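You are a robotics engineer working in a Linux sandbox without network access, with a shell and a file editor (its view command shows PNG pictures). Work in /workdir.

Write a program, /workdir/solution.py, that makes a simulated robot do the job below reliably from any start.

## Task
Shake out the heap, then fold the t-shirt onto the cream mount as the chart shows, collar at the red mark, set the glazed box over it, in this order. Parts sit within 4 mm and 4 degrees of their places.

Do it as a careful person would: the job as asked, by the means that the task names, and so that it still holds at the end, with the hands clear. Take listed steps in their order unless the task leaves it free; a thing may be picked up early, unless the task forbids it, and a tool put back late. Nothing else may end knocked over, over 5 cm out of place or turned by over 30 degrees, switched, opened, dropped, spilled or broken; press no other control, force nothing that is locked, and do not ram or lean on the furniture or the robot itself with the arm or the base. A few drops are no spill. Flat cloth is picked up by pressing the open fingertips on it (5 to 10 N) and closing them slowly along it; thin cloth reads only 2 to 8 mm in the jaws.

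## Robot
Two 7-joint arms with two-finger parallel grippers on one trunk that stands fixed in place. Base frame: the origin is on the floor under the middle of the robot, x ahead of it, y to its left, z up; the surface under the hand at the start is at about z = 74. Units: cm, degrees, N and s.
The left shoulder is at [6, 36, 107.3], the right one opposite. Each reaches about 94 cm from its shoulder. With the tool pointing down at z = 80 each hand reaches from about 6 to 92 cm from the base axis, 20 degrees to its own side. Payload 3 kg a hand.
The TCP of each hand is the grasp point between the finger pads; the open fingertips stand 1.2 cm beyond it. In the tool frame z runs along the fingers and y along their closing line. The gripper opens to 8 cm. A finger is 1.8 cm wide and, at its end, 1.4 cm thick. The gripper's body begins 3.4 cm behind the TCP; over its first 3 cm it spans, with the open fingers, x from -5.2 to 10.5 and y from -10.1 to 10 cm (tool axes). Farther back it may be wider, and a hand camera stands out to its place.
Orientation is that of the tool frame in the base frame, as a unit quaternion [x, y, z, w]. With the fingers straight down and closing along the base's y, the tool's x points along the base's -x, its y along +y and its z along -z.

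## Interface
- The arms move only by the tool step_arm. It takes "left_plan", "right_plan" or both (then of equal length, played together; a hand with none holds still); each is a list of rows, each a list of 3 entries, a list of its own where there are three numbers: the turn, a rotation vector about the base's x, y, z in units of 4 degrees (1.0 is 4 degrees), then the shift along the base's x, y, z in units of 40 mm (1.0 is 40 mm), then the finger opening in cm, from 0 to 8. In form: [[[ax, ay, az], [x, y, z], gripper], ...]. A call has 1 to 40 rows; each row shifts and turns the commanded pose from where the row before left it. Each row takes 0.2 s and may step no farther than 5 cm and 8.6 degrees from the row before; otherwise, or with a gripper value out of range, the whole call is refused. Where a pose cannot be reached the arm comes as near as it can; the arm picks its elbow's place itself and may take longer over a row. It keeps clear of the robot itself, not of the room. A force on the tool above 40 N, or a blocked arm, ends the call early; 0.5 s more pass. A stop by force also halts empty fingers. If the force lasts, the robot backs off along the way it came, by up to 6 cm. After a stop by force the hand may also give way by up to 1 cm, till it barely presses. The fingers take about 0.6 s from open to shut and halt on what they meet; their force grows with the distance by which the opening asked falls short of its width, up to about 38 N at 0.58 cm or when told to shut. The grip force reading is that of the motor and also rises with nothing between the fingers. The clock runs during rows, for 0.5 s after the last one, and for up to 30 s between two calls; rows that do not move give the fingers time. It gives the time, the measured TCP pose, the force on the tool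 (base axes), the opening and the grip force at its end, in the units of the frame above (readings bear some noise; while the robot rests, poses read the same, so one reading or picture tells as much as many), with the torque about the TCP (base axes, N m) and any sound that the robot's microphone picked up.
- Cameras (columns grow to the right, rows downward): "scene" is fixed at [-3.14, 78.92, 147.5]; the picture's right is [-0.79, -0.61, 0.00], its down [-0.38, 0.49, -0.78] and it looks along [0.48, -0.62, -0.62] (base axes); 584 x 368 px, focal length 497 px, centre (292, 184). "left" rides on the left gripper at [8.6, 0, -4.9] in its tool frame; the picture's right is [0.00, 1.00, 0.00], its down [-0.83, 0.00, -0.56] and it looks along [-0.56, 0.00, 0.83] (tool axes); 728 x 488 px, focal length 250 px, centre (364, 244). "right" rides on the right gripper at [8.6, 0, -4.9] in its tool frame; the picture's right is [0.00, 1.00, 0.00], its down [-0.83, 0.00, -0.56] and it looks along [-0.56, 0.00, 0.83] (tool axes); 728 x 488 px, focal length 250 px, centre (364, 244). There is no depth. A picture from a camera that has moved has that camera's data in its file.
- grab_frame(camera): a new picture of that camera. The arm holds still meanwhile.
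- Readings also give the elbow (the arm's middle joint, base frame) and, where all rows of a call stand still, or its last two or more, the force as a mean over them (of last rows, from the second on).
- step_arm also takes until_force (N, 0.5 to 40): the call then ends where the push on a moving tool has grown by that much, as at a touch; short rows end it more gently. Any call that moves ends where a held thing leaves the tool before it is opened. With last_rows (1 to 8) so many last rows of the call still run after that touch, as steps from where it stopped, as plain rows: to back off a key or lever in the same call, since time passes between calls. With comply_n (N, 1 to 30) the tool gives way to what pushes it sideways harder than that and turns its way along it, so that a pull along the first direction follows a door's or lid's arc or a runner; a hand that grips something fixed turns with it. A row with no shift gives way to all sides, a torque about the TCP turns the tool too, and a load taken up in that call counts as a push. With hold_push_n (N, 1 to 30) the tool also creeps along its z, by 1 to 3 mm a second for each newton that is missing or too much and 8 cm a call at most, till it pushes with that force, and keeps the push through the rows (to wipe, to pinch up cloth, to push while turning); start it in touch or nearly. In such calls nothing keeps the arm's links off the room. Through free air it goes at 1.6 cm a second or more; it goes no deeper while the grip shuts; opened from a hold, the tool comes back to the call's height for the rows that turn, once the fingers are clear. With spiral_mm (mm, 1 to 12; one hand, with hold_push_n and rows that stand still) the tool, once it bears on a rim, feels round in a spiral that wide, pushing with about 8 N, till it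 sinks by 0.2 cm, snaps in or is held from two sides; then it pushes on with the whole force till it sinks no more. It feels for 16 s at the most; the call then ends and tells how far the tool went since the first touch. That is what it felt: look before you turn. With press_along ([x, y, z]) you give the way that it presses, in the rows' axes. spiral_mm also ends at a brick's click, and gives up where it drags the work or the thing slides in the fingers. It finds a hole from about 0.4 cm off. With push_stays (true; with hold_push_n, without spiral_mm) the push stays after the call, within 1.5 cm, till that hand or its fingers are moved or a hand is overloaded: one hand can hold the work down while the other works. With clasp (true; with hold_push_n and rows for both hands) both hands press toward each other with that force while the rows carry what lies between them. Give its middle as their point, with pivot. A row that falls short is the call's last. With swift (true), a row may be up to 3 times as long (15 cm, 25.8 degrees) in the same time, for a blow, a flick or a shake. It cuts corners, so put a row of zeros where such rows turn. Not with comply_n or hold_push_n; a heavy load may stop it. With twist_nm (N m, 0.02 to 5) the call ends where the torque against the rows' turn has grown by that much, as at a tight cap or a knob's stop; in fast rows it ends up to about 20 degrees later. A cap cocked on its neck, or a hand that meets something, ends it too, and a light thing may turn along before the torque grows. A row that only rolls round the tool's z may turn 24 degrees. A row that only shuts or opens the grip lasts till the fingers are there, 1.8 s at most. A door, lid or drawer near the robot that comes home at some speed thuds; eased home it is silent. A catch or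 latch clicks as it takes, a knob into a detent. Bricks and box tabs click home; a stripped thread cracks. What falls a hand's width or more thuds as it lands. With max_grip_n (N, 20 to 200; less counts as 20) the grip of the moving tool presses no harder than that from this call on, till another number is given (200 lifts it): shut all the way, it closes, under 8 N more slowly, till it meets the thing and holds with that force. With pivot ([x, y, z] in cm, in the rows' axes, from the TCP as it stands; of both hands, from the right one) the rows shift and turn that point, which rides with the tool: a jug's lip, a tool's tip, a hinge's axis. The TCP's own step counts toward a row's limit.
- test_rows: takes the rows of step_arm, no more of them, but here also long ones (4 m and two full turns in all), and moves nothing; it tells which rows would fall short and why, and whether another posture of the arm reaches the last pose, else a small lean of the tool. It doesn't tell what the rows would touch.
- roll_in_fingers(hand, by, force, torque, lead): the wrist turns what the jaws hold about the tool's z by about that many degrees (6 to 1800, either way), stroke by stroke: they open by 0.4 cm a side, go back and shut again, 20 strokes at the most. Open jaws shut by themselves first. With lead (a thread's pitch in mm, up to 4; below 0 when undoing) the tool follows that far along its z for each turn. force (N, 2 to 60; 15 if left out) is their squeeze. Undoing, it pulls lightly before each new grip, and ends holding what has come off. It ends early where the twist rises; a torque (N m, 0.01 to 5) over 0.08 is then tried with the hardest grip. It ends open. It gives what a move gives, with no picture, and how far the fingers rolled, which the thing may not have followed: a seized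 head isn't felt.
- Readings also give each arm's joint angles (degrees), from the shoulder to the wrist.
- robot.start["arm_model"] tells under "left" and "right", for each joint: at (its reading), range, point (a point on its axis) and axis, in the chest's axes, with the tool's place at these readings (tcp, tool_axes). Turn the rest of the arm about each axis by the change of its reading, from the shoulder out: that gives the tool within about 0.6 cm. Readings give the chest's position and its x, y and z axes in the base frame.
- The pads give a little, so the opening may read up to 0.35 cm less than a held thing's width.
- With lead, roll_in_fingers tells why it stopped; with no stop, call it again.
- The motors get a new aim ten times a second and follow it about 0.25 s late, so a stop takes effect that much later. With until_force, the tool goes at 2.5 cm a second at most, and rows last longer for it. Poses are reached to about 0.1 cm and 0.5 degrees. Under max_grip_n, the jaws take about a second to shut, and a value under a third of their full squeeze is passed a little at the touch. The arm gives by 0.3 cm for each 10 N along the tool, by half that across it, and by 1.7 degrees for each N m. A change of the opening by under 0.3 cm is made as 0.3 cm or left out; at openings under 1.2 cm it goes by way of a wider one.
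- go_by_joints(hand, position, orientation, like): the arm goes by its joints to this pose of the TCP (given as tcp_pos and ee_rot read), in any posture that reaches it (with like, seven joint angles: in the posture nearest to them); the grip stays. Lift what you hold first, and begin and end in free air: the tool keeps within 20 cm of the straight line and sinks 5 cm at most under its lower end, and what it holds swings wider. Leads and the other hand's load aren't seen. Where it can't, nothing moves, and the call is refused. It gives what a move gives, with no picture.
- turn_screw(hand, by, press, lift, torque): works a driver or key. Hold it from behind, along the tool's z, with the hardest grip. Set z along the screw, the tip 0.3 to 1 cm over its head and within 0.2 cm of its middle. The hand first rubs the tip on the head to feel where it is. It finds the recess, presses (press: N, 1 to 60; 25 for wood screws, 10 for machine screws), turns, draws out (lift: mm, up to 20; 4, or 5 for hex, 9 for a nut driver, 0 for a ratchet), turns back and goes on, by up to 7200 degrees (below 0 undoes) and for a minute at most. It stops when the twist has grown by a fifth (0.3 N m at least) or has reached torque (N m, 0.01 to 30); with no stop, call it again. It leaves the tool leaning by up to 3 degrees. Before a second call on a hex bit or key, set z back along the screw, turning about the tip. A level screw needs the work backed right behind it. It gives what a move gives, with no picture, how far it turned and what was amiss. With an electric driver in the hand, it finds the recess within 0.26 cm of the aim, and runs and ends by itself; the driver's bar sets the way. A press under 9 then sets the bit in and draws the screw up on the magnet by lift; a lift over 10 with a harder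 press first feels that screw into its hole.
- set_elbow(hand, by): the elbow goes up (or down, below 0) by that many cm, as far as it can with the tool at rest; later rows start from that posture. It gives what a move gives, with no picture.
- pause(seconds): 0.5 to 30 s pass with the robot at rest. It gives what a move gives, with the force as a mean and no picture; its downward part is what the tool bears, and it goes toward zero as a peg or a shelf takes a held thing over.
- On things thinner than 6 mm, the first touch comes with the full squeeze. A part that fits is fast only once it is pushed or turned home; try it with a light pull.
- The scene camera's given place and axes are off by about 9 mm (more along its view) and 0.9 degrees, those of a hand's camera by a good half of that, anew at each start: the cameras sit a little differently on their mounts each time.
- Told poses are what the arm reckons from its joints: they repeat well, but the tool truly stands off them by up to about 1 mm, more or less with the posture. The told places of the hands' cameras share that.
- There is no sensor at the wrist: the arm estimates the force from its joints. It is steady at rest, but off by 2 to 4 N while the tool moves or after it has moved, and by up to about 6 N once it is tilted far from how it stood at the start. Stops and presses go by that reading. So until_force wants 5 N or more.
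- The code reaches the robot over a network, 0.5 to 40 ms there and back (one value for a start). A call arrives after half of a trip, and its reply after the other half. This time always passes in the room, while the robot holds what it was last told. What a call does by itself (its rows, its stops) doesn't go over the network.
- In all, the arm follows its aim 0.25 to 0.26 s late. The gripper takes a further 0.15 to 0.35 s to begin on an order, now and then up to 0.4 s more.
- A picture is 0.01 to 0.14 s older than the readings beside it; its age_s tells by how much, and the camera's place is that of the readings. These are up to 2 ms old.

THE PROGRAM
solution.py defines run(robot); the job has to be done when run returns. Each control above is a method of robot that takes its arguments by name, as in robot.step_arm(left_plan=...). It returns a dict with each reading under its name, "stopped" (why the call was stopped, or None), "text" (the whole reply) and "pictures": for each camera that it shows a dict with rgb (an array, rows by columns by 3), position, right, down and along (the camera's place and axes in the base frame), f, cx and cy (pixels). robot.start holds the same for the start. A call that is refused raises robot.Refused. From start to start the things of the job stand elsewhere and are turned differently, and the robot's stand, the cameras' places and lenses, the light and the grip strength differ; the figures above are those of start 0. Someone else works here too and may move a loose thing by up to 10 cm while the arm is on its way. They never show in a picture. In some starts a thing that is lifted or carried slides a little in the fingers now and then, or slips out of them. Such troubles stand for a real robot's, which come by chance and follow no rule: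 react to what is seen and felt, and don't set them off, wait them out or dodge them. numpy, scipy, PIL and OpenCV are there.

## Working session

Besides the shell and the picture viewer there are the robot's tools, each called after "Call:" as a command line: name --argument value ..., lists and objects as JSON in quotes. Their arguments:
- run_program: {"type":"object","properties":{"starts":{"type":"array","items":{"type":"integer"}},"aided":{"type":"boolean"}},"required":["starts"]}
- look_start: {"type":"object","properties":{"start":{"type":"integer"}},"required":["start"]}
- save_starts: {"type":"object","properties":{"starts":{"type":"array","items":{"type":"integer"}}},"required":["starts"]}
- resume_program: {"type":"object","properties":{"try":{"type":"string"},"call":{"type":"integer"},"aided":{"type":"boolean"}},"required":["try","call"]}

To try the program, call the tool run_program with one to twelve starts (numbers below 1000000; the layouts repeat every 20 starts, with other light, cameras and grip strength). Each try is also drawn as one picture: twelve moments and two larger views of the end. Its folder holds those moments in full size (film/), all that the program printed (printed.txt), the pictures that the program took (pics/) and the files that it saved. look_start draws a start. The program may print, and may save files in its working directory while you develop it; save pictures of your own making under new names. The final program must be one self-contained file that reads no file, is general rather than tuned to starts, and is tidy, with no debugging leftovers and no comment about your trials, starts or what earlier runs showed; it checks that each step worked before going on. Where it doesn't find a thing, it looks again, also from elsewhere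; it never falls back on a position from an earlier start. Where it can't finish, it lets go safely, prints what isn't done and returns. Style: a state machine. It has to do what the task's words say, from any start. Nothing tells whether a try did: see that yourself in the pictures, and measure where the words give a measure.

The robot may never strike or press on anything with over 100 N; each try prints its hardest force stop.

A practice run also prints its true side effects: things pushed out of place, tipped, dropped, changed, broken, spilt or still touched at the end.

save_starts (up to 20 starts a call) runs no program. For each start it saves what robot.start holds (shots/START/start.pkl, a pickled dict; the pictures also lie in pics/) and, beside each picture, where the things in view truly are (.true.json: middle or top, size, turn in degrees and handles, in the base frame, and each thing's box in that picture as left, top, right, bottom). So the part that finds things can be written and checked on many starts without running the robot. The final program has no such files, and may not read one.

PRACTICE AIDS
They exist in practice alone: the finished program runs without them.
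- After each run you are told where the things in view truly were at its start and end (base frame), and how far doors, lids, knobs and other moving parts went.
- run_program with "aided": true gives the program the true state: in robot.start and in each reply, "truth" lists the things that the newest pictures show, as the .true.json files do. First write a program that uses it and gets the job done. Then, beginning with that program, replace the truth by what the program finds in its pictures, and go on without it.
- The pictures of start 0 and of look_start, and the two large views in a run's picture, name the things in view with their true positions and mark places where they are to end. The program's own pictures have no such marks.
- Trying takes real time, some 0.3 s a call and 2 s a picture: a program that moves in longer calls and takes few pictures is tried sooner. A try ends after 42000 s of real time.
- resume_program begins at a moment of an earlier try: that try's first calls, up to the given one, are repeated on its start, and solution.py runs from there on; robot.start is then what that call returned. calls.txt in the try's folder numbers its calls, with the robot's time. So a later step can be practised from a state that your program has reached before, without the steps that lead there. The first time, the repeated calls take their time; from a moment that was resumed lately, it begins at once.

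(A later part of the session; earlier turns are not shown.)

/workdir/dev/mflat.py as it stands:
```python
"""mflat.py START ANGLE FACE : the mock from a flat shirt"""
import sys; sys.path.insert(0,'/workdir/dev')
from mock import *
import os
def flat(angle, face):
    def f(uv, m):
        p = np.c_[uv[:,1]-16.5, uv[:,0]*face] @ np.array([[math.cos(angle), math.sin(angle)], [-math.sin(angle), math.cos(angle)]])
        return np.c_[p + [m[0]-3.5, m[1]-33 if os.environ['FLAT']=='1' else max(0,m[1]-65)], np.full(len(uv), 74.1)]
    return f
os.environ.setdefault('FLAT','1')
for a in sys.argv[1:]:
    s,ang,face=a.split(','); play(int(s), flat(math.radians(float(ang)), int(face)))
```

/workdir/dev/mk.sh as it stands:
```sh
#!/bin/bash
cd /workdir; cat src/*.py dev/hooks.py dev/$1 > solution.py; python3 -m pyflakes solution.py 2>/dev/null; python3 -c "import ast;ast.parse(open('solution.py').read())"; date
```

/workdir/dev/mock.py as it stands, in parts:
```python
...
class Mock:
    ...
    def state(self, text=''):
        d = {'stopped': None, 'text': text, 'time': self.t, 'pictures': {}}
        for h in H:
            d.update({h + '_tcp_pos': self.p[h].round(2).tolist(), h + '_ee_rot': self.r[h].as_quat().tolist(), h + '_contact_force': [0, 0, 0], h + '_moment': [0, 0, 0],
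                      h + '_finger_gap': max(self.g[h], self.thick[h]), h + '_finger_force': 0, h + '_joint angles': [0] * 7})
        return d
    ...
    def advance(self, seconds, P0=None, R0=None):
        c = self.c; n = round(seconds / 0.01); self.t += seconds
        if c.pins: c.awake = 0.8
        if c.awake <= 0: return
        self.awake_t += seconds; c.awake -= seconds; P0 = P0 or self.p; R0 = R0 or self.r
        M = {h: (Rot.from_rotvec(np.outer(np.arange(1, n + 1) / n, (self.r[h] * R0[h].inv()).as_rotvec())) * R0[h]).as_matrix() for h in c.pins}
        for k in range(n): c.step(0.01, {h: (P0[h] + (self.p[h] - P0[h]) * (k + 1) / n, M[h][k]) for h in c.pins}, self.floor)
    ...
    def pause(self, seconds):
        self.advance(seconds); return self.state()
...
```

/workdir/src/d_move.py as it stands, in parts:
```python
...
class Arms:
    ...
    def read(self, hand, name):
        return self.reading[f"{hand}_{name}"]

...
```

```bash
cd /workdir; cat dev/mock.py
```

```text
"""Offline stand-in: kinematic hands, a PBD shirt, a painted world. For logic checks only."""
import sys, os, pickle, json, math, time
import numpy as np, cv2
from PIL import Image
from scipy.spatial import Delaunay
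from scipy.spatial.transform import Rotation as Rot
from off import truth as load_truth
H = ('left', 'right'); SH = {'left': np.array([6, 36, 107.3]), 'right': np.array([6, -36, 107.3])}
HALF = [(0, 0), (12.3, 0), (12.3, 9), (11.8, 18.5), (14.4, 16.8), (19.2, 22.6), (12.3, 29), (4.2, 33), (0, 32)]
OUT = np.array(HALF + [(-u, v) for u, v in HALF[-2:0:-1]], np.float32)
def inside(poly, p): return cv2.pointPolygonTest(poly, (float(p[0]), float(p[1])), True)

class Cloth:
    def __init__(self):
        pts = []
        for a, b in zip(OUT, np.roll(OUT, -1, 0)):
            n = max(1, round(np.linalg.norm(b - a) / 2)); pts += [a + (b - a) * k / n for k in range(n)]
        pts += [(u + (j % 2), v) for j, v in enumerate(np.arange(1.8, 33, 1.75)) for u in np.arange(-20, 20, 2.0) if inside(OUT, (u + (j % 2), v)) > 1.1]
        self.uv = np.array(pts, float)
        self.tri = np.array([t for t in Delaunay(self.uv).simplices if inside(OUT, self.uv[t].mean(0)) > 0.05])
        E = {}
        for t in self.tri:
            for k in range(3): E.setdefault(tuple(sorted((t[k], t[(k + 1) % 3]))), []).append(t[(k + 2) % 3])
        self.groups = self.colour(list(E)); self.bend = np.array([v for v in E.values() if len(v) == 2])
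        self.bl = np.linalg.norm(self.uv[self.bend[:, 0]] - self.uv[self.bend[:, 1]], axis=1)
        self.x = np.c_[self.uv, np.full(len(self.uv), 74.1)]; self.v = np.zeros_like(self.x); self.air = np.zeros(len(self.x)); self.pins = {}; self.awake = 0; self.t = 0
        near = lambda p: int(np.linalg.norm(self.uv - p, axis=1).argmin())
        self.marks = [near(p) for p in ((-12.3, 0), (12.3, 0), (-19.2, 22.6), (19.2, 22.6), (0, 32))]
    def colour(self, E):
        G = []
        for e in E:
            for g, used in G:
                if e[0] not in used and e[1] not in used: g.append(e); used |= set(e); break
            else: G.append(([e], set(e)))
        return [(np.array(g)[:, 0], np.array(g)[:, 1], np.linalg.norm(self.uv[np.array(g)[:, 0]] - self.uv[np.array(g)[:, 1]], axis=1)) for g, _ in G]
    def step(self, dt, frames, floor):
        self.t += dt
        x0 = self.x; x = x0 + (self.v * 0.97 + [0, 0, -981 * dt]) * dt; fz = floor(x0) + 0.1
        push = np.zeros(len(x))
        for it in range(3):
            d = x[self.bend[:, 1]] - x[self.bend[:, 0]]; L = np.sqrt((d * d).sum(1)) + 1e-6; c = d * (0.03 * (1 - self.bl / L))[:, None]
            np.add.at(x, self.bend[:, 0], c); np.add.at(x, self.bend[:, 1], -c)
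            for a, b, l in self.groups:
                d = x[b] - x[a]; k = 1 - l / (np.sqrt((d * d).sum(1)) + 1e-6); c = d * (np.where(k > 0, 0.5, 0.2) * k)[:, None]; x[a] += c; x[b] -= c
            for h, (idx, off, tether) in self.pins.items():
                p, R = frames[h]; d = x - p; L = np.sqrt((d * d).sum(1)) + 1e-6; x = p + d * np.minimum(1, tether / L)[:, None]; x[idx] = p + off @ R.T
            pen = np.maximum(fz - x[:, 2], 0); push += pen; x[:, 2] += pen
            d = x[:, :2] - x0[:, :2]; L = np.sqrt((d * d).sum(1)) + 1e-9; x[:, :2] -= d * np.minimum(1, 0.8 * pen / L)[:, None]
        self.v = (x - x0) / dt; self.x = x; self.air[x[:, 2] > fz + 0.8] = self.t
    def pinch(self, h, p, R, width):
        l = (self.x - p) @ R
        idx = np.where((abs(l[:, 0]) < 1.4) & (abs(l[:, 1]) < width / 2 + 1.0) & (l[:, 2] > -1.5) & (l[:, 2] < 2.2))[0]
        if not len(idx): return 0
        off = l[idx] * [1, 0.1, 0] + np.c_[np.zeros((len(idx), 2)), np.minimum(1.0, abs(l[idx, 1]) - width / 2 + 1.0)]
        self.pins[h] = (idx, off, np.linalg.norm(self.uv[:, None] - self.uv[idx], axis=2).min(1) * 1.02 + 1.6); return min(0.3 + 0.05 * len(idx), 1.0)

class Mock:
    class Refused(Exception): pass
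    def __init__(self, s, out=None, flat=None):
        self.start = pickle.load(open(f'/workdir/shots/{s % 20}/start.pkl', 'rb')); self.rng = rng = np.random.default_rng(s); self.out = out
        T = load_truth(s); self.m = m = np.array(T['cream mount']['centre']); self.t = 0.0; self.calls = 0; self.awake_t = 0
        self.chart = np.array(T['folding chart']['centre'] if 'folding chart' in T else m + [26, -35, 12])[:2]
        b = T.get('glazed box') or {'centre': m + [0, -63, 0], 'yaw': 20}
        self.box = [np.array([*b['centre'][:2], 74.0]), Rot.from_euler('z', b['yaw'] + 90, degrees=True)]; self.held = None
        self.p = {h: np.array(self.start[h + '_tcp_pos']) for h in H}; self.r = {h: Rot.from_quat(self.start[h + '_ee_rot']) for h in H}
        self.g = {h: 8.0 for h in H}; self.wide = dict(self.g); self.thick = {h: 0 for h in H}; self.said = set()
        self.c = c = Cloth()
        if flat is not None: c.x = flat(c.uv, m); return
        R = Rot.random(random_state=s).as_matrix(); p0 = m + [1, -33, 35]; i = rng.integers(len(c.x)); c.x = (c.x - c.x[i]) @ R.T + p0
        c.pins['x'] = (np.array([i]), np.zeros((1, 3)), np.linalg.norm(c.uv - c.uv[i], axis=1))
        for k in range(400):
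            if k == 340: c.pins.clear()
            f = max(0, k - 120) / 220
            c.step(0.01, {'x': (p0 + [5 * math.cos(9 * f), 5 * math.sin(9 * f), -33 * min(f, 1)], np.eye(3))}, self.floor)
        c.x[:, :2] += m[:2] + [1, -33] - c.x[:, :2].mean(0)
    def floor(self, x):
        d = abs(x[:, :2] - self.m[:2])
        return np.where((d < [11, 9.5]).all(1), 75.5, np.where((x[:, 0] < self.m[0] - 21) & (x[:, 2] < 73) | (x[:, 0] < self.m[0] - 21.5), 40, 74.0))
    def truth(self):
        c = self.c; b = self.box; k = c.x[c.marks].round(1).tolist()
        return [{'name': 'cream mount', 'centre': self.m.tolist(), 'yaw': -90}, {'name': 'folding chart', 'centre': [*self.chart, 87.3], 'yaw': -90},
                {'name': 'glazed box', 'centre': (b[0] + b[1].apply([0, 0, 3.5])).round(2).tolist(), 'yaw': round(b[1].as_euler('ZXY', degrees=True)[0] - 90, 1), 'tilt': 0},
                {'name': 'baby t-shirt', 'centre': c.x.mean(0).round(1).tolist(), 'own_corners': k[:4], 'neck': k[4], 'lies_open': 0, 'top_z': round(c.x[:, 2].max(), 1)}]
    def state(self, text=''):
        d = {'stopped': None, 'text': text, 'time': self.t, 'pictures': {}}
        for h in H:
            d.update({h + '_tcp_pos': self.p[h].round(2).tolist(), h + '_ee_rot': self.r[h].as_quat().tolist(), h + '_contact_force': [0, 0, 0], h + '_moment': [0, 0, 0],
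                      h + '_finger_gap': max(self.g[h], self.thick[h]), h + '_finger_force': 0, h + '_joint angles': [0] * 7})
        return d
    def warn(self, kind, *a):
        if (kind, self.calls) not in self.said: self.said.add((kind, self.calls)); print('      MOCK', self.calls, kind, *a)
    def body(self, h, p, r):
        loc = [(x, y, z) for x in (-5.2, 3, 10.5) for y in (-10, -5, 0, 5, 10) for z in (-3.4, -6.4) if abs(y) < 6 or x < 4] + [(5.5 * math.cos(a), 5.5 * math.sin(a), z) for a in np.arange(8) * 0.785 for z in (-12, -20, -27)]
        return p + r.apply(loc)
    def problems(self, P, R):
        out = []
        for h in H:
            F = np.linalg.norm(P[h] - R[h].apply([0, 0, 20.7]) - SH[h])
            if F > 78: out.append(f'{h} out of reach {P[h].round(0)}')
        if np.linalg.norm((P['left'] + R['left'].apply([0, 0, -20.7]) - P['right'] - R['right'].apply([0, 0, -20.7]))) < 11: out.append('wrists meet')
        for h, o in (H, H[::-1]):
            l = R[o].inv().apply(self.body(h, P[h], R[h]) - P[o])
            if ((l[:, 0] > -5.2) & (l[:, 0] < np.where(abs(l[:, 1]) < 5, 10.5, 3.5)) & (abs(l[:, 1]) < 10) & (l[:, 2] < -3) & (l[:, 2] > -11)).any(): out.append(f'hands meet {P[h].round(0)} {P[o].round(0)}'); break
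        return out
    def check(self):
        for t in self.problems(self.p, self.r): self.warn(t.split('[')[0], t)
        for h in H:
            B = np.vstack([self.body(h, self.p[h], self.r[h]), self.p[h] + self.r[h].apply([[0, y * (self.g[h] / 2 + 1.4), 1.1] for y in (-1, 1)])]); d = B[:, :2] - self.chart; where = self.p[h].round(1)
            if ((abs(d[:, 1]) < 21) & (abs(d[:, 0]) < 9.65 * (100.5 - B[:, 2]) / 26.5)).any(): self.warn(h + ' hits chart', where)
            if (B[:, 2] < 73.7).any() or (B[:, 0] > self.m[0] + 41).any(): self.warn(h + ' hits table/wall', where)
            l = self.box[1].inv().apply(B[:-2] - self.box[0])
            if ((abs(l[:, :2]) < [12.4, 10.9]).all(1) & (l[:, 2] < 7) & (l[:, 2] > 0)).any(): self.warn(h + ' hits box', where)
            if self.held and self.held[0] == h:
                F = np.linalg.norm(self.p[h] - self.r[h].apply([0, 0, 20.7]) - SH[h])
                if F < 38: self.warn(h + ' elbow folds with box', where, round(F, 1))
                C = self.box[0] + self.box[1].apply([(x, y, 0) for x in np.linspace(-12.4, 12.4, 7) for y in np.linspace(-10.9, 10.9, 7)])
                if ((abs(C[:, :2] - self.chart) < [9.65, 21]).all(1)).any(): self.warn('box hits chart', self.box[0].round(1))
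    def parse(self, plans, swift):
        assert plans and len({len(p) for p in plans.values()}) == 1 and 1 <= len(next(iter(plans.values()))) <= 40
        for p in plans.values():
            json.dumps(p)
            for a, s, g in p:
                k = 3 if swift else 1
                assert np.linalg.norm(a) * 4 <= 8.6 * k and np.linalg.norm(s) * 4 <= 5 * k and 0 <= g <= 8, (a, s, g)
    def test_rows(self, left_plan=None, right_plan=None):
        P, R, bad = dict(self.p), dict(self.r), []
        for i in range(len(left_plan or right_plan)):
            for h, p in zip(H, (left_plan, right_plan)):
                if p: P[h] = P[h] + 4 * np.array(p[i][1]); R[h] = Rot.from_rotvec(4 * np.array(p[i][0]), degrees=True) * R[h]
            bad += self.problems(P, R)
        return {'text': f'rows would fall short {bad[0]}' if bad else 'every row is in reach', 'stopped': None}
    def advance(self, seconds, P0=None, R0=None):
        c = self.c; n = round(seconds / 0.01); self.t += seconds
        if c.pins: c.awake = 0.8
        if c.awake <= 0: return
        self.awake_t += seconds; c.awake -= seconds; P0 = P0 or self.p; R0 = R0 or self.r
        M = {h: (Rot.from_rotvec(np.outer(np.arange(1, n + 1) / n, (self.r[h] * R0[h].inv()).as_rotvec())) * R0[h]).as_matrix() for h in c.pins}
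        for k in range(n): c.step(0.01, {h: (P0[h] + (self.p[h] - P0[h]) * (k + 1) / n, M[h][k]) for h in c.pins}, self.floor)
    def step_arm(self, left_plan=None, right_plan=None, swift=False, hold_push_n=None, **kw):
        plans = {h: p for h, p in zip(H, (left_plan, right_plan)) if p}; self.parse(plans, swift); self.calls += 1
        assert not (swift and hold_push_n)
        if hold_push_n:
            for h in plans: self.p[h] = self.p[h] + self.r[h].apply([0, 0, self.p[h][2] - self.floor(self.p[h][None])[0] - 1.25]); self.t += 2
        for i in range(len(next(iter(plans.values())))):
            P0, R0 = dict(self.p), dict(self.r)
            for h, p in plans.items():
                a, s, g = p[i]; self.p[h] = self.p[h] + 4 * np.array(s); self.r[h] = Rot.from_rotvec(4 * np.array(a), degrees=True) * self.r[h]
                if g >= self.g[h] or self.p[h][2] > 79 and g > 0: self.wide[h] = g if g > 0 else self.wide[h]
                if g == 0 and self.g[h] > 0:
                    l = self.box[1].inv().apply(self.p[h] - self.box[0]); e = (abs(l[:2]) - [11.8, 10.3])
                    if abs(l[2] - 7.2) < 0.5 and abs(e.max()) < 1.2: self.held = (h, self.r[h].inv().apply(self.box[0] - self.p[h]), self.r[h].inv() * self.box[1]); self.thick[h] = 1.2
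                    else: self.thick[h] = self.c.pinch(h, self.p[h], self.r[h].as_matrix(), self.wide[h])
                if g > 1 and self.thick[h]:
                    self.thick[h] = 0; self.c.pins.pop(h, None); self.c.awake = 0.8
                    if self.held and self.held[0] == h: self.held = None
                self.g[h] = g
                if self.held and self.held[0] == h: self.box = [self.p[h] + self.r[h].apply(self.held[1]), self.r[h] * self.held[2]]
            self.advance(0.2, P0, R0); self.check()
        self.advance(0.5)
        return self.state()
    def pause(self, seconds):
        self.advance(seconds); return self.state()
    def grab_frame(self, camera):
        self.calls += 1
        if camera == 'scene': pic = dict(self.start['pictures']['scene'])
        else:
            r = self.r[camera]; pic = dict(position=self.p[camera] + r.apply([8.6, 0, -4.9]), right=r.apply([0, 1, 0]), down=r.apply([-0.829, 0, -0.559]), along=r.apply([-0.559, 0, 0.829]), f=250.2, cx=364, cy=244, age_s=0.05)
        pic['rgb'] = self.render(pic)
        if self.out:
            Image.fromarray(pic['rgb']).save(f'{self.out}/pics/{self.calls:03d}_{camera}.png', compress_level=1)
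            json.dump({k: np.asarray(v).tolist() for k, v in pic.items() if k != 'rgb'}, open(f'{self.out}/pics/{self.calls:03d}_{camera}.json', 'w'))
        return {'stopped': None, 'truth': self.truth(), 'pictures': {camera: pic}}
    def render(self, pic):
        S = 2; im = np.full((int(pic['cy']) * 2 * S, int(pic['cx']) * 2 * S, 3), 95, np.uint8); A = np.array([pic['right'], pic['down'], pic['along']]); m = self.m
        def poly(P, col):
            l = (np.asarray(P, float) - pic['position']) @ A.T
            if (l[:, 2] < 1).any():
                o = []
                for a, b in zip(l, np.roll(l, -1, 0)):
                    if a[2] >= 1: o.append(a)
                    if (a[2] >= 1) != (b[2] >= 1): o.append(a + (b - a) * (1 - a[2]) / (b[2] - a[2]))
                if len(o) < 3: return
                l = np.array(o)
            cv2.fillPoly(im, [np.round((S * (pic['f'] * l[:, :2] / l[:, 2:] + [pic['cx'], pic['cy']]) - 0.5) * 16).astype(np.int32)], [int(v) for v in col], shift=4)
        rect = lambda x0, x1, y0, y1, z: np.array([(x0, y0, z), (x1, y0, z), (x1, y1, z), (x0, y1, z)])
        poly(rect(-21, 40, -90, 30, -1) + m, (180, 148, 102)); poly(rect(-12.6, 12.6, -11.1, 11.1, -0.1) + m, (70, 48, 40)); poly(rect(-11, 11, -9.5, 9.5, 0.5) + m, (205, 192, 162))
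        poly(np.array([(8.6, -0.9, 0.5), (8.6, 0.9, 0.5), (10.2, 0, 0.5)]) + m, (190, 40, 35))
        cx, cy = self.chart; poly(rect(cx - 9.65, cx + 9.65, cy - 21, cy + 21, 74), (120, 120, 115)); poly([(cx - 9.65, cy - 21, 74), (cx - 9.65, cy + 21, 74), (cx, cy + 21, 100.5), (cx, cy - 21, 100.5)], (205, 203, 195))
        for y in (-14, 0, 14): poly([(cx - 9.65 + z * 0.364, cy + y + dy, 74 + z) for z, dy in ((3.5, -2), (3.5, 2), (9, 2), (9, -2))], (200, 160, 45))
        c = self.c; X = c.x[c.tri]; n = np.cross(X[:, 1] - X[:, 0], X[:, 2] - X[:, 0]); n /= np.linalg.norm(n, axis=1)[:, None] + 1e-9
        facing = ((pic['position'] - X.mean(1)) * n).sum(1) > 0; star = np.linalg.norm(c.uv[c.tri].mean(1) - (0, 22), axis=1) < 2.3
        for k in np.argsort(-np.linalg.norm(X.mean(1) - pic['position'], axis=1) * 0.02 + np.round(X[:, :, 2].mean(1) / 1.5) + 0.001 * c.air[c.tri].max(1)):
            poly(X[k], np.array((70, 90, 150) if star[k] and facing[k] else (172, 135, 52)) * (0.6 + 0.4 * abs(n[k, 2])))
        B = lambda P: self.box[0] + self.box[1].apply(P); O, I = rect(-12.4, 12.4, -10.9, 10.9, 7), rect(-11.2, 11.2, -9.7, 9.7, 7)
        for R_ in (I, O):
            for k in range(4): poly(B([R_[k], R_[k - 1], R_[k - 1] - [0, 0, 7], R_[k] - [0, 0, 7]]), (140, 138, 125))
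        for k in range(4): poly(B([O[k], O[k - 1], I[k - 1], I[k]]), (215, 213, 205))
        for h in H:
            W = lambda P: self.p[h] + self.r[h].apply(P); g = max(self.g[h], self.thick[h]) / 2
            for s in (-1, 1):
                poly(W([(0.9, s * (g + 0.7), -1), (0.9, s * (g + 2), -1), (0.9, s * 7.5, -4), (0.9, s * 5.5, -4)]), (150, 155, 160))
                for y in (g, g + 1.4): poly(W([(-0.9, s * y, -1), (0.9, s * y, -1), (0.9, s * y, 1.2), (-0.9, s * y, 1.2)]), (35, 35, 35))
                poly(W([(0.9, s * g, -1), (0.9, s * (g + 1.4), -1), (0.9, s * (g + 1.4), 1.2), (0.9, s * g, 1.2)]), (40, 40, 40))
            if np.linalg.norm(pic['position'] - self.p[h]) > 11:
                for z in (-4, -8, -12): poly(W(rect(-3, 3, -10, 10, z)), (200, 200, 200))
        im = cv2.resize(im, None, fx=1 / S, fy=1 / S, interpolation=cv2.INTER_AREA)
        return np.clip(im + self.rng.normal(0, 1.5, im.shape), 0, 255).astype(np.uint8)

def play(s, flat=None):
    import runpy, shutil
    out = f'/workdir/runs/mock_start{s}'; shutil.rmtree(out, ignore_errors=True); os.makedirs(out + '/pics'); os.chdir(out)
    M = Mock(s, out, flat); M.start['truth'] = M.truth(); t = time.time()
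    runpy.run_path('/workdir/solution.py')['run'](M)
    print('== mock', s, 'sim %.0f s, awake %.0f s, real %.0f s, calls %d' % (M.t, M.awake_t, time.time() - t, M.calls), M.truth()[2]['centre'], M.truth()[2]['yaw'], M.m)
    return M

if __name__ == '__main__':
    for s in sys.argv[1:]: play(int(s))
```

```bash
cd /workdir; python3 - <<'E'
s=open('dev/mock.py').read()
s=s.replace("h + '_joint angles': [0] * 7})","h + '_joint angles': [0] * 7, h + '_elbow': (SH[h] + [5, 8 if h == 'left' else -8, 30]).tolist()})")
s=s.replace("    def pause(self, seconds):","    def go_by_joints(self, hand, position, orientation, like=None):\n        self.calls += 1; self.p[hand] = np.array(position); self.r[hand] = Rot.from_quat(orientation); self.advance(2.0); return self.state()\n    def pause(self, seconds):")
open('dev/mock.py','w').write(s)
E
dev/mk.sh exp_c.py; (FLAT=2 timeout 500 python3 dev/mflat.py 1,0,-1 > /tmp/m1.txt 2>&1 &) ; timeout 500 python3 dev/mock.py 2 2>&1 | tail -50; sleep 5; cat /tmp/m1.txt
```

```text
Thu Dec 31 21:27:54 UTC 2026
t=58.1 w=4 shake_out #49
t=82.8 w=5 spread #67
t=100.0 w=7 shake_out #79
t=127.4 w=9 lay_by_hem #100
t=129.3 w=9   flat? #102 A356 star0 (15.3 -1.8 y-13.9 s0.0x0.0) 13.8 [5.9, 9.2, 1.9] [-10.1, 17.8]
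t=151.9 w=10 spread #118
t=153.6 w=10 TROUBLE lay_by_hem #120 the hands can't get at the cloth
t=156.4 w=10   flat? #123 A377 star0 (33.2 7.1 y-30.5 s0.0x0.0) 15.3 [5.1, 9.6, 2.0] [-9.2, 21.0]
t=180.2 w=12 spread #139
t=197.0 w=13 shake_out #151
t=220.9 w=15 spread #169
t=238.1 w=16 shake_out #181
t=262.8 w=18 spread #199
t=262.8 w=18 out of time
== mock 2 sim 263 s, awake 86 s, real 19 s, calls 189 [75.58, -14.02, 77.61] 0.0 [49.  63.5 75. ]
t=43.4 w=2   sides #39 A854 star14 (23.9 -0.0 y0.1 s0.0x0.0) 0.2 [0.1, 0.3, 0.0]
t=63.6 w=3 fold_sides #54
t=65.5 w=4   sides #56 A645 star0 (23.9 1.2 y-0.5 s0.0x0.0) 0.4 [0.3, 0.8, 0.3]
t=85.9 w=5 fold_sides #71
t=88.0 w=5   sides #73 A440 star0 (23.8 -0.4 y1.1 s0.0x0.0) 0.9 [0.3, 1.0, 0.6]
t=88.0 w=5 fold_sides #73
t=110.2 w=6 fold_hem #88
t=112.3 w=6   packet #90 A220 star0 (45.4 0.1 y3.4 s15.5x14.9) 1.7
t=131.5 w=8 turn_over #102
t=133.4 w=8   on mount #104 A127 star0 (45.8 58.9 y10.3 s16.4x8.5) 2.1 [1.7, 0.4]
t=140.7 w=8 centre_shirt #107
t=142.2 w=8   on mount #109 A127 star0 (45.7 58.8 y10.3 s16.3x8.4) 2.0 [1.7, 0.3]
t=149.5 w=8 centre_shirt #112
t=151.0 w=9   on mount #114 A127 star0 (45.9 58.9 y10.3 s16.3x8.6) 2.3 [1.9, 0.4]
t=151.0 w=9 centre_shirt #114
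t=166.4 w=9 fetch_box #122
t=199.6 w=10 set_box #137
   seated? [44.01 58.49] -0.19 [82.34 81.97 82.19 81.82]
t=202.9 w=11 check_box #143
== mock 1 sim 203 s, awake 29 s, real 12 s, calls 139 [44.02, 58.57, 78.63] -90.1 [44.  58.5 75. ]
```

Call:
run_program --starts '[120,121,122,123,124,125,126,127,128,133,136,139]' --aided true

```text
start 120: the program ran to its end; ended at 380 s after 229 calls; force stops 0; side effects: none; picture: runs/015_start120/film.png
truly, at the start (base frame, cm): baby t-shirt middle [44.9, 25.0, 77.1], its own corners (two of the hem, then the upper outer ends) [[41.8, 22.7, 74.1], [40.0, 29.7, 74.1], [41.0, 31.2, 74.1], [51.4, 20.1, 74.1]], the middle of its top edge [45.3, 29.3, 77.8], 21% lying open; glazed box middle [49.3, -11.6, 77.5], turned -11.0 degrees; folding chart middle [68.3, 25.2, 87.3], turned -90.0 degrees; cream mount middle [44.0, 58.5, 75.0], turned -90.0 degrees; box frame back middle [44.0, 58.5, 74.4], turned -90.0 degrees
truly, at the end (base frame, cm): baby t-shirt middle [46.8, -3.5, 74.6], its own corners (two of the hem, then the upper outer ends) [[31.9, -17.2, 74.7], [31.7, 7.8, 75.1], [51.6, 16.7, 75.5], [50.5, -22.2, 75.0]], the middle of its top edge [46.3, -2.4, 74.9], 68% lying open; glazed box middle [71.6, -19.5, 77.5], turned 0.0 degrees; folding chart middle [68.3, 25.2, 87.3], turned -90.0 degrees; cream mount middle [44.0, 58.5, 75.0], turned -90.0 degrees; box frame back middle [44.0, 58.5, 74.4], turned -90.0 degrees
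t=69.1 w=848 shake_out #49
t=97.5 w=1529 spread #67
t=133.1 w=1919 spread #88
t=167.2 w=2177 spread #109
t=210.1 w=2827 lay_by_hem #133
t=212.0 w=2832   flat? #135 A907 star0 (24.2 0.3 y-2.4 s0.0x0.0) -1.1 [0.4, 1.0, 0.2] [-17.5, 17.0]
t=256.1 w=3396 lay_by_hem #157
t=258.0 w=3401   flat? #159 A897 star0 (24.1 0.3 y-3.3 s0.0x0.0) -0.8 [0.4, 1.0, 0.4] [-17.1, 16.8]
t=274.0 w=3803 shake_out #169
t=302.8 w=4361 spread #187
t=343.7 w=4810 spread #208
t=380.2 w=5081 spread #229
t=380.2 w=5081 out of time

start 121: the program ran to its end; ended at 429 s after 241 calls; force stops 0; side effects: none; picture: runs/015_start121/film.png
truly, at the start (base frame, cm): baby t-shirt middle [44.9, 26.0, 77.2], its own corners (two of the hem, then the upper outer ends) [[49.8, 29.2, 74.2], [45.7, 28.4, 74.2], [36.9, 31.4, 74.5], [48.1, 17.3, 74.1]], the middle of its top edge [36.6, 21.4, 75.0], 24% lying open; glazed box middle [43.1, -3.3, 77.5], turned -22.0 degrees; folding chart middle [72.2, 22.2, 87.3], turned -93.0 degrees; cream mount middle [44.0, 58.5, 75.0], turned -90.0 degrees; box frame back middle [44.0, 58.5, 74.4], turned -90.0 degrees; card tray middle [71.7, 63.0, 76.7], turned 82.0 degrees
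truly, at the end (base frame, cm): baby t-shirt middle [42.4, 0.6, 74.4], its own corners (two of the hem, then the upper outer ends) [[25.2, -13.0, 74.4], [24.3, 11.9, 74.3], [50.0, 14.4, 74.1], [52.4, -17.3, 74.8]], the middle of its top edge [58.2, 1.6, 74.2], 97% lying open; glazed box middle [71.6, -19.4, 77.5], turned 0.0 degrees; folding chart middle [72.2, 22.2, 87.3], turned -93.0 degrees; cream mount middle [44.0, 58.5, 75.0], turned -90.0 degrees; box frame back middle [44.0, 58.5, 74.4], turned -90.0 degrees
t=63.6 w=493 shake_out #49
t=87.4 w=1145 shake_out #61
t=116.4 w=1690 spread #79
t=152.6 w=1990 spread #100
t=167.1 w=2016 TROUBLE lay_by_hem #105 the hands can't get at the cloth
t=171.1 w=2024   flat? #108 A687 star0 (24.8 1.0 y-2.0 s0.0x0.0) 10.0 [1.1, 3.0, 1.6] [-16.5, 19.0]
t=171.1 w=2024 TROUBLE lay_by_hem #108 the hands can't get at the cloth
t=175.4 w=2032   flat? #111 A688 star0 (24.8 0.0 y-1.2 s0.0x0.0) 10.0 [1.2, 2.8, 1.6] [-15.9, 19.6]
t=196.3 w=2453 shake_out #121
t=226.4 w=3179 spread #139
t=268.5 w=3764 lay_by_hem #158
t=287.5 w=4162 flip_hem #164
t=320.9 w=4738 lay_by_hem #179
t=334.7 w=4946 flip_hem #185
t=341.7 w=4961 TROUBLE lay_by_hem #190 the hands can't get at the cloth
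t=345.7 w=4970   flat? #193 A393 star0 (22.6 -10.9 y33.5 s0.0x0.0) 4.1 [5.1, 4.0, 2.4] [-7.0, 7.1]
t=385.7 w=5381 spread #218
t=429.3 w=5902 lay_by_hem #241
t=429.3 w=5902 out of time

start 122: the program ran to its end; ended at 41 s after 35 calls; force stops 0; side effects: ks cover on the floor; picture: runs/015_start122/film.png
truly, at the start (base frame, cm): baby t-shirt middle [49.9, 31.0, 77.2], its own corners (two of the hem, then the upper outer ends) [[54.8, 34.3, 74.2], [50.7, 33.4, 74.2], [41.9, 36.5, 74.5], [53.1, 22.3, 74.1]], the middle of its top edge [41.6, 26.5, 75.0], 24% lying open; glazed box middle [42.8, -3.1, 77.5], turned -12.0 degrees; cream mount middle [49.0, 63.5, 75.0], turned -90.0 degrees; box frame back middle [49.0, 63.5, 74.4], turned -90.0 degrees
truly, at the end (base frame, cm): baby t-shirt middle [49.9, 31.0, 77.2], its own corners (two of the hem, then the upper outer ends) [[54.8, 34.3, 74.2], [50.7, 33.4, 74.2], [41.9, 36.5, 74.5], [53.1, 22.3, 74.1]], the middle of its top edge [41.6, 26.5, 75.0], 24% lying open; glazed box middle [18.0, -100.2, 3.5], turned 173.0 degrees; cream mount middle [49.0, 63.5, 75.0], turned -90.0 degrees; box frame back middle [49.0, 63.5, 74.4], turned -90.0 degrees; card tray middle [76.8, 66.5, 76.7], turned 89.0 degrees
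t=40.8 w=100 TROUBLE park_box #33 the box is not to be seen

start 123: the program ran to its end; ended at 374 s after 213 calls; force stops 0; side effects: none; picture: runs/015_start123/film.png
truly, at the start (base frame, cm): baby t-shirt middle [44.9, 25.0, 77.1], its own corners (two of the hem, then the upper outer ends) [[41.8, 22.7, 74.1], [40.0, 29.7, 74.1], [41.0, 31.2, 74.1], [51.4, 20.1, 74.1]], the middle of its top edge [45.3, 29.3, 77.8], 21% lying open; glazed box middle [43.7, 0.5, 77.5], turned -110.0 degrees; cream mount middle [44.0, 58.5, 75.0], turned -90.0 degrees; box frame back middle [44.0, 58.5, 74.4], turned -90.0 degrees; folding chart middle [71.1, 21.0, 87.3], turned -91.0 degrees
truly, at the end (base frame, cm): baby t-shirt middle [48.0, -1.3, 74.5], its own corners (two of the hem, then the upper outer ends) [[32.7, 12.5, 74.4], [31.2, -13.2, 74.7], [55.9, -20.9, 74.6], [55.4, 18.3, 74.1]], the middle of its top edge [60.9, -1.4, 74.2], 85% lying open; glazed box middle [71.5, -19.7, 77.5], turned 0.0 degrees; folding chart middle [71.1, 21.0, 87.3], turned -91.0 degrees; cream mount middle [44.0, 58.5, 75.0], turned -90.0 degrees; box frame back middle [44.0, 58.5, 74.4], turned -90.0 degrees; card tray middle [70.2, 62.5, 76.7], turned 85.0 degrees
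t=20.8 w=49 TROUBLE park_box #21 the box is no longer where it was seen
t=70.2 w=865 shake_out #47
t=100.0 w=1720 spread #65
t=127.1 w=1980 shake_out #80
t=150.6 w=2332 TROUBLE spread #91 stopped in row 3 (right hand): the held thing left the tool; the commanded pose is now the measured one
t=191.5 w=3057 spread #115
t=238.5 w=3774 lay_by_hem #139
t=240.4 w=3780   flat? #141 A668 star0 (20.0 0.2 y0.8 s0.0x0.0) 4.4 [2.8, 1.6, 0.7] [-13.4, 13.0]
t=268.7 w=4215 lay_by_hem #155
t=290.4 w=4771 flip_hem #161
t=325.1 w=5295 lay_by_hem #181
t=327.0 w=5302   flat? #183 A805 star11 (16.6 3.0 y-1.4 s0.0x0.0) 6.6 [3.8, 2.6, 0.8] [-20.7, 14.8]
t=344.4 w=5606 shake_out #193
t=373.5 w=5982 spread #213
t=373.5 w=5982 out of time

start 124: the program ran to its end; ended at 422 s after 224 calls; force stops 0; side effects: none; picture: runs/015_start124/film.png
truly, at the start (base frame, cm): baby t-shirt middle [44.9, 25.0, 77.1], its own corners (two of the hem, then the upper outer ends) [[41.8, 22.7, 74.1], [40.0, 29.7, 74.1], [41.0, 31.2, 74.1], [51.4, 20.1, 74.1]], the middle of its top edge [45.3, 29.3, 77.8], 21% lying open; glazed box middle [43.8, -4.2, 77.5], turned 78.0 degrees; cream mount middle [44.0, 58.5, 75.0], turned -90.0 degrees; box frame back middle [44.0, 58.5, 74.4], turned -90.0 degrees; folding chart middle [71.5, 23.9, 87.3], turned -87.0 degrees
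truly, at the end (base frame, cm): baby t-shirt middle [41.8, -0.9, 75.3], its own corners (two of the hem, then the upper outer ends) [[37.4, -10.1, 77.3], [37.4, 3.6, 74.2], [34.7, 13.0, 74.8], [51.3, -2.2, 75.7]], the middle of its top edge [41.4, 6.6, 74.3], 41% lying open; glazed box middle [71.2, -19.9, 77.5], turned 180.0 degrees; folding chart middle [71.5, 23.9, 87.3], turned -87.0 degrees
t=59.1 w=599 shake_out #41
t=94.2 w=1518 spread #59
t=124.9 w=1851 shake_out #74
t=155.2 w=2178 spread #92
t=194.7 w=2649 lay_by_hem #111
t=214.3 w=3182 flip_hem #117
t=226.0 w=3220 TROUBLE lay_by_hem #124 the hands can't get at the cloth
t=229.9 w=3230   flat? #127 A401 star0 (19.6 -11.0 y24.7 s0.0x0.0) 7.8 [5.3, 5.5, 2.5] [-7.0, 11.9]
t=263.0 w=3517 TROUBLE spread #146 the cloth is not between the fingers
t=270.8 w=3715   flat? #149 A419 star0 (20.4 -11.2 y28.0 s0.0x0.0) 16.8 [3.9, 5.4, 5.0] [-8.1, 10.9]
t=294.4 w=4118 shake_out #162
t=326.1 w=4723 spread #180
t=358.4 w=5017 TROUBLE spread #194 stopped in row 4 (right hand): the held thing left the tool; the commanded pose is now the measured one
t=396.3 w=5453 shake_out #211
t=418.5 w=5777 TROUBLE spread #222 stopped in row 4 (right hand): the held thing left the tool; the commanded pose is now the measured one
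t=422.0 w=5847 out of time

start 125: the program ran to its end; ended at 332 s after 203 calls; force stops 1, the hardest at 48 N; side effects: none; picture: runs/015_start125/film.png
truly, at the start (base frame, cm): baby t-shirt middle [44.9, 26.0, 77.2], its own corners (two of the hem, then the upper outer ends) [[49.8, 29.3, 74.2], [45.7, 28.4, 74.2], [36.9, 31.5, 74.5], [48.1, 17.3, 74.1]], the middle of its top edge [36.6, 21.5, 75.0], 24% lying open; glazed box middle [43.0, -12.3, 77.5], turned 70.0 degrees; cream mount middle [44.0, 58.5, 75.0], turned -90.0 degrees; box frame back middle [44.0, 58.5, 74.4], turned -90.0 degrees; folding chart middle [71.6, 24.3, 87.3], turned -86.0 degrees
truly, at the end (base frame, cm): baby t-shirt middle [42.3, 0.1, 74.5], its own corners (two of the hem, then the upper outer ends) [[24.6, -12.5, 74.3], [24.7, 12.0, 74.6], [52.8, 11.8, 75.3], [49.0, -12.9, 74.1]], the middle of its top edge [58.0, 0.4, 74.2], 89% lying open; glazed box middle [71.1, -19.4, 77.5], turned 180.0 degrees; folding chart middle [71.6, 24.3, 87.3], turned -86.0 degrees; cream mount middle [44.0, 58.5, 75.0], turned -90.0 degrees
t=56.5 w=524 shake_out #41
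t=78.9 w=1197 shake_out #53
t=105.9 w=1681 spread #71
t=135.5 w=1965 shake_out #86
t=166.0 w=2443 spread #104
t=180.8 w=2491 TROUBLE spread #109 the hands can't get at the cloth
t=199.7 w=2873 shake_out #122
t=242.5 w=3498 lay_by_hem #143
t=244.5 w=3504   flat? #145 A874 star0 (25.5 -0.3 y1.1 s0.0x0.0) -1.0 [0.4, 0.7, 0.2] [-16.0, 16.0]
t=245.6 w=3508   sides #147 A883 star0 (25.7 -0.3 y1.4 s0.0x0.0) -1.2 [0.3, 0.7, 0.3]
t=263.6 w=3577 TROUBLE fold_sides #159 the hands can't get at the cloth
t=267.5 w=3593   sides #162 A883 star0 (25.6 -0.3 y1.1 s0.0x0.0) -1.2 [0.3, 0.7, 0.4]
t=285.5 w=3696 TROUBLE fold_sides #174 the hands can't get at the cloth
t=289.3 w=3711   sides #177 A883 star0 (25.6 -0.3 y1.4 s0.0x0.0) -1.2 [0.3, 0.7, 0.4]
t=308.6 w=3781 TROUBLE fold_sides #186 stopped in row 11 (right hand): the force on the tool passed its limit at 48 N (the readings are from after th
t=313.9 w=3803   sides #189 A882 star0 (25.6 -0.2 y0.9 s0.0x0.0) -1.2 [0.3, 0.7, 0.2]
t=331.9 w=3892 TROUBLE fold_sides #201 the hands can't get at the cloth

start 126: the program ran to its end; ended at 390 s after 221 calls; force stops 0; side effects: none; picture: runs/015_start126/film.png
truly, at the start (base frame, cm): baby t-shirt middle [45.1, 24.0, 77.2], its own corners (two of the hem, then the upper outer ends) [[40.2, 20.8, 74.2], [44.3, 21.6, 74.2], [53.1, 18.6, 74.5], [41.9, 32.7, 74.1]], the middle of its top edge [53.4, 28.6, 75.0], 24% lying open; glazed box middle [42.6, -6.3, 77.5], turned 58.0 degrees; cream mount middle [44.0, 58.5, 75.0], turned -90.0 degrees; box frame back middle [44.0, 58.5, 74.4], turned -90.0 degrees; folding chart middle [72.5, 24.9, 87.3], turned -90.0 degrees; card tray middle [69.7, 63.6, 76.7], turned 90.0 degrees
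truly, at the end (base frame, cm): baby t-shirt middle [47.9, -1.3, 74.7], its own corners (two of the hem, then the upper outer ends) [[32.9, 11.3, 74.6], [33.6, -12.0, 74.6], [52.6, -18.6, 75.7], [52.6, 18.2, 74.4]], the middle of its top edge [57.3, -0.2, 74.2], 69% lying open; glazed box middle [71.1, -19.5, 77.5], turned -180.0 degrees; folding chart middle [72.5, 24.9, 87.3], turned -90.0 degrees; card tray middle [69.7, 63.6, 76.7], turned 90.0 degrees
t=62.4 w=583 shake_out #42
t=89.8 w=1163 spread #60
t=102.1 w=1199 TROUBLE spread #65 the hands can't get at the cloth
t=122.4 w=1564 shake_out #78
t=147.0 w=1911 spread #96
t=190.9 w=2472 spread #117
t=230.0 w=3007 lay_by_hem #136
t=246.5 w=3314 flip_hem #142
t=293.2 w=4281 lay_by_hem #163
t=295.2 w=4290   flat? #165 A664 star0 (20.0 1.9 y-0.6 s0.0x0.0) 3.9 [0.8, 1.6, 0.7] [-10.3, 17.8]
t=331.3 w=4824 spread #183
t=341.0 w=4847 TROUBLE lay_by_hem #187 the hands can't get at the cloth
t=346.1 w=4860   flat? #190 A635 star0 (24.9 1.5 y2.4 s0.0x0.0) 10.7 [1.7, 3.7, 1.7] [-19.9, 14.4]
t=346.1 w=4860 TROUBLE lay_by_hem #190 the hands can't get at the cloth
t=350.0 w=4871   flat? #193 A635 star0 (24.9 1.4 y2.4 s0.0x0.0) 10.7 [1.7, 3.7, 1.7] [-19.9, 14.4]
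t=365.0 w=5049 shake_out #203
t=390.1 w=5339 spread #221
t=390.1 w=5339 out of time

start 127: the program ran to its end; ended at 476 s after 270 calls; force stops 0; side effects: none; picture: runs/015_start127/film.png
truly, at the start (base frame, cm): baby t-shirt middle [44.9, 26.0, 77.2], its own corners (two of the hem, then the upper outer ends) [[49.8, 29.2, 74.2], [45.7, 28.4, 74.2], [36.9, 31.4, 74.5], [48.1, 17.3, 74.1]], the middle of its top edge [36.6, 21.4, 75.0], 24% lying open; glazed box middle [42.6, -12.0, 77.5], turned 176.0 degrees; cream mount middle [44.0, 58.5, 75.0], turned -90.0 degrees; box frame back middle [44.0, 58.5, 74.4], turned -90.0 degrees; folding chart middle [66.0, 23.2, 87.3], turned -90.0 degrees
truly, at the end (base frame, cm): baby t-shirt middle [44.1, 58.7, 77.1], its own corners (two of the hem, then the upper outer ends) [[48.6, 61.0, 75.7], [46.7, 56.4, 75.6], [52.1, 48.9, 75.2], [51.7, 66.5, 76.2]], the middle of its top edge [47.4, 58.8, 75.9], 29% lying open; glazed box middle [43.9, 58.5, 78.5], turned 90.0 degrees; cream mount middle [43.9, 58.5, 75.0], turned -90.0 degrees; box frame back middle [43.9, 58.5, 74.4], turned -90.0 degrees; folding chart middle [66.0, 23.2, 87.3], turned -90.0 degrees; card tray middle [73.1, 64.6, 76.7], turned 88.0 degrees
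t=68.5 w=553 shake_out #49
t=91.2 w=1240 shake_out #61
t=123.3 w=1841 spread #79
t=153.8 w=2051 shake_out #94
t=181.6 w=2610 spread #112
t=221.7 w=3247 spread #133
t=264.1 w=3766 lay_by_hem #157
t=266.1 w=3774   flat? #159 A897 star0 (23.4 -0.2 y2.2 s0.0x0.0) -0.9 [0.4, 0.9, 0.6] [-16.3, 17.3]
t=267.1 w=3780   sides #161 A912 star0 (23.6 -0.1 y2.0 s0.0x0.0) -1.2 [0.4, 1.0, 0.5]
t=293.8 w=4167 fold_sides #178
t=295.9 w=4171   sides #180 A704 star0 (23.3 -0.7 y2.8 s0.0x0.0) -1.5 [0.3, 0.7, 0.3]
t=331.0 w=4704 fold_sides #198
t=333.2 w=4711   sides #200 A533 star0 (23.0 -1.0 y5.1 s0.0x0.0) -1.5 [0.3, 0.6, 0.4]
t=333.2 w=4711 fold_sides #200
t=372.7 w=5110 fold_hem #218
t=376.1 w=5122   packet #220 A259 star0 (45.2 0.9 y8.4 s16.3x16.2) 0.6
t=406.3 w=5695 turn_over #234
t=408.4 w=5701   on mount #236 A274 star2 (47.1 58.1 y-8.7 s18.6x14.9) 2.6 [3.0, -0.4]
t=414.9 w=5894 centre_shirt #239
t=416.5 w=5904   on mount #241 A274 star3 (44.2 58.7 y1.6 s17.4x15.8) 3.4 [0.1, 0.3]
t=416.5 w=5904 centre_shirt #241
t=435.0 w=5959 fetch_box #249
t=472.0 w=6212 set_box #264
   seated? [43.97 58.4 ] -0.04 [81.98 81.92 81.98 81.92]
t=475.5 w=6224 check_box #270

start 128: the program ran to its end; ended at 347 s after 211 calls; force stops 0; side effects: none; picture: runs/015_start128/film.png
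truly, at the start (base frame, cm): baby t-shirt middle [55.0, 35.1, 77.1], its own corners (two of the hem, then the upper outer ends) [[58.2, 37.3, 74.1], [60.0, 30.4, 74.1], [58.9, 28.9, 74.1], [48.6, 39.9, 74.1]], the middle of its top edge [54.7, 30.8, 77.8], 21% lying open; glazed box middle [52.3, 9.5, 77.5], turned -157.0 degrees; cream mount middle [54.0, 68.5, 75.0], turned -90.0 degrees; box frame back middle [54.0, 68.5, 74.4], turned -90.0 degrees; folding chart middle [82.7, 35.9, 87.3], turned -91.0 degrees
truly, at the end (base frame, cm): baby t-shirt middle [52.1, 1.7, 75.2], its own corners (two of the hem, then the upper outer ends) [[46.0, 4.4, 74.2], [54.7, -7.4, 74.1], [49.8, -17.0, 75.1], [49.3, 20.0, 75.6]], the middle of its top edge [44.7, 2.8, 74.3], 51% lying open; glazed box middle [81.5, -9.4, 77.5], turned -180.0 degrees; folding chart middle [82.7, 35.9, 87.3], turned -91.0 degrees; cream mount middle [54.0, 68.5, 75.0], turned -90.0 degrees; box frame back middle [54.0, 68.5, 74.4], turned -90.0 degrees
t=66.0 w=595 shake_out #49
t=98.2 w=1431 spread #67
t=122.0 w=1764 shake_out #81
t=147.5 w=2023 spread #99
t=180.2 w=2433 spread #119
t=219.0 w=3123 lay_by_hem #137
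t=234.1 w=3369 TROUBLE flip_hem #143 the hem did not turn over
t=237.7 w=3376   flat? #146 A415 star0 (29.6 -10.9 y24.0 s0.0x0.0) 7.6 [4.8, 5.7, 1.7] [-7.0, 12.7]
t=258.8 w=3862 shake_out #156
t=285.3 w=4379 spread #174
t=318.6 w=4841 spread #194
t=326.6 w=4860 TROUBLE spread #198 the hands can't get at the cloth
t=346.9 w=5073 shake_out #211
t=346.9 w=5073 out of time

start 133: the program ran to its end; ended at 349 s after 214 calls; force stops 0; side effects: none; picture: runs/015_start133/film.png
truly, at the start (base frame, cm): baby t-shirt middle [54.9, 26.0, 77.2], its own corners (two of the hem, then the upper outer ends) [[59.8, 29.2, 74.2], [55.7, 28.4, 74.2], [46.9, 31.4, 74.5], [58.1, 17.3, 74.1]], the middle of its top edge [46.6, 21.4, 75.0], 24% lying open; glazed box middle [53.2, -1.1, 77.5], turned 67.0 degrees; cream mount middle [54.0, 58.5, 75.0], turned -90.0 degrees; box frame back middle [54.0, 58.5, 74.4], turned -90.0 degrees; folding chart middle [81.9, 22.3, 87.3], turned -86.0 degrees
truly, at the end (base frame, cm): baby t-shirt middle [57.5, 1.0, 74.5], its own corners (two of the hem, then the upper outer ends) [[41.1, 13.0, 74.2], [41.0, -11.9, 74.7], [63.8, -18.1, 75.0], [64.5, 17.0, 76.8]], the middle of its top edge [70.8, 1.1, 74.2], 83% lying open; glazed box middle [81.1, -19.9, 77.5], turned 180.0 degrees; folding chart middle [81.9, 22.3, 87.3], turned -86.0 degrees; cream mount middle [54.0, 58.5, 75.0], turned -90.0 degrees; box frame back middle [54.0, 58.5, 74.4], turned -90.0 degrees; card tray middle [81.8, 59.4, 76.7], turned 89.0 degrees
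t=58.0 w=546 shake_out #42
t=82.9 w=1178 spread #60
t=119.2 w=1787 lay_by_hem #78
t=133.9 w=1983 flip_hem #84
t=167.6 w=2813 lay_by_hem #103
t=169.8 w=2821   flat? #105 A643 star0 (29.0 1.7 y2.3 s0.0x0.0) 4.3 [0.9, 1.5, 0.4] [-11.0, 13.7]
t=209.4 w=3485 lay_by_hem #126
t=211.4 w=3491   flat? #128 A698 star0 (29.0 2.1 y1.5 s0.0x0.0) 4.1 [1.3, 1.3, 0.3] [-14.9, 14.7]
t=241.0 w=4009 spread #146
t=278.2 w=4638 spread #165
t=299.1 w=4964 shake_out #177
t=320.2 w=5288 spread #196
t=348.7 w=5770 spread #214
t=348.7 w=5770 out of time

start 136: the program ran to its end; ended at 356 s after 222 calls; force stops 0; side effects: none; picture: runs/015_start136/film.png
truly, at the start (base frame, cm): baby t-shirt middle [44.9, 36.0, 77.2], its own corners (two of the hem, then the upper outer ends) [[49.8, 39.2, 74.2], [45.7, 38.4, 74.2], [36.9, 41.4, 74.5], [48.1, 27.3, 74.1]], the middle of its top edge [36.6, 31.4, 75.0], 24% lying open; glazed box middle [47.3, 9.8, 77.5], turned 95.0 degrees; folding chart middle [73.1, 35.3, 87.3], turned -89.0 degrees; cream mount middle [44.0, 68.5, 75.0], turned -90.0 degrees; box frame back middle [44.0, 68.5, 74.4], turned -90.0 degrees
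truly, at the end (base frame, cm): baby t-shirt middle [42.2, 0.3, 74.5], its own corners (two of the hem, then the upper outer ends) [[24.6, -10.3, 74.5], [24.5, 5.4, 75.5], [50.0, 0.4, 75.9], [52.1, -10.5, 74.1]], the middle of its top edge [57.6, 1.9, 74.2], 72% lying open; glazed box middle [71.2, -9.5, 77.5], turned 180.0 degrees; folding chart middle [73.1, 35.3, 87.3], turned -89.0 degrees
t=55.6 w=499 shake_out #41
t=82.1 w=991 spread #59
t=96.7 w=1039 TROUBLE spread #64 the hands can't get at the cloth
t=115.9 w=1475 shake_out #77
t=143.4 w=1885 spread #95
t=184.5 w=2380 spread #116
t=232.7 w=3219 lay_by_hem #140
t=234.8 w=3226   flat? #142 A889 star0 (25.1 0.7 y-0.1 s0.0x0.0) -0.5 [0.4, 0.7, 0.5] [-16.2, 20.0]
t=235.8 w=3229   sides #144 A899 star0 (25.3 0.7 y-0.3 s0.0x0.0) -0.7 [0.4, 0.9, 0.4]
t=271.8 w=3751 fold_sides #161
t=273.8 w=3758   sides #163 A701 star0 (25.3 1.9 y1.0 s0.0x0.0) -1.2 [0.4, 0.6, 0.2]
t=291.1 w=3831 TROUBLE fold_sides #175 the hands can't get at the cloth
t=294.8 w=3845   sides #178 A701 star0 (25.3 1.9 y0.6 s0.0x0.0) -1.1 [0.4, 0.6, 0.3]
t=311.4 w=3910 TROUBLE fold_sides #190 the hands can't get at the cloth
t=315.4 w=3923   sides #193 A703 star0 (25.3 1.9 y0.6 s0.0x0.0) -1.1 [0.4, 0.7, 0.3]
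t=334.1 w=3987 TROUBLE fold_sides #205 the hands can't get at the cloth
t=337.8 w=3998   sides #208 A701 star0 (25.3 1.9 y0.6 s0.0x0.0) -1.2 [0.4, 0.6, 0.3]
t=355.5 w=4072 TROUBLE fold_sides #220 the hands can't get at the cloth

start 139: the program ran to its end; ended at 369 s after 213 calls; force stops 0; side effects: none; picture: runs/015_start139/film.png
truly, at the start (base frame, cm): baby t-shirt middle [50.0, 25.0, 77.1], its own corners (two of the hem, then the upper outer ends) [[46.8, 22.7, 74.1], [45.0, 29.7, 74.1], [46.1, 31.1, 74.1], [56.4, 20.1, 74.1]], the middle of its top edge [50.3, 29.2, 77.8], 21% lying open; glazed box middle [48.9, -5.0, 77.5], turned -125.0 degrees; cream mount middle [49.0, 58.5, 75.0], turned -90.0 degrees; box frame back middle [49.0, 58.5, 74.4], turned -90.0 degrees
truly, at the end (base frame, cm): baby t-shirt middle [58.8, -3.5, 75.5], its own corners (two of the hem, then the upper outer ends) [[55.8, 12.8, 74.2], [51.9, -0.6, 74.6], [54.7, -13.3, 74.1], [61.1, -8.7, 76.7]], the middle of its top edge [55.4, -17.2, 76.2], 34% lying open; glazed box middle [76.7, -19.4, 77.5], turned 0.0 degrees; folding chart middle [77.4, 26.0, 87.3], turned -88.0 degrees
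t=21.5 w=49 TROUBLE park_box #21 the box is no longer where it was seen
t=70.2 w=859 shake_out #46
t=107.1 w=1803 spread #64
t=132.6 w=2031 shake_out #78
t=159.5 w=2572 spread #96
t=198.2 w=3287 lay_by_hem #113
t=212.8 w=3486 flip_hem #119
t=251.0 w=4366 lay_by_hem #139
t=253.7 w=4377   flat? #141 A654 star0 (23.9 1.2 y3.0 s0.0x0.0) 4.0 [1.1, 0.9, 1.0] [-11.4, 13.4]
t=284.5 w=4833 spread #159
t=317.0 w=5129 spread #178
t=326.9 w=5150 TROUBLE lay_by_hem #182 the hands can't get at the cloth
t=331.6 w=5162   flat? #185 A592 star0 (30.5 3.1 y-6.1 s0.0x0.0) 12.2 [1.7, 5.0, 1.7] [-16.2, 15.8]
t=346.7 w=5439 shake_out #195
t=369.2 w=5746 spread #213
t=369.2 w=5746 out of time
```

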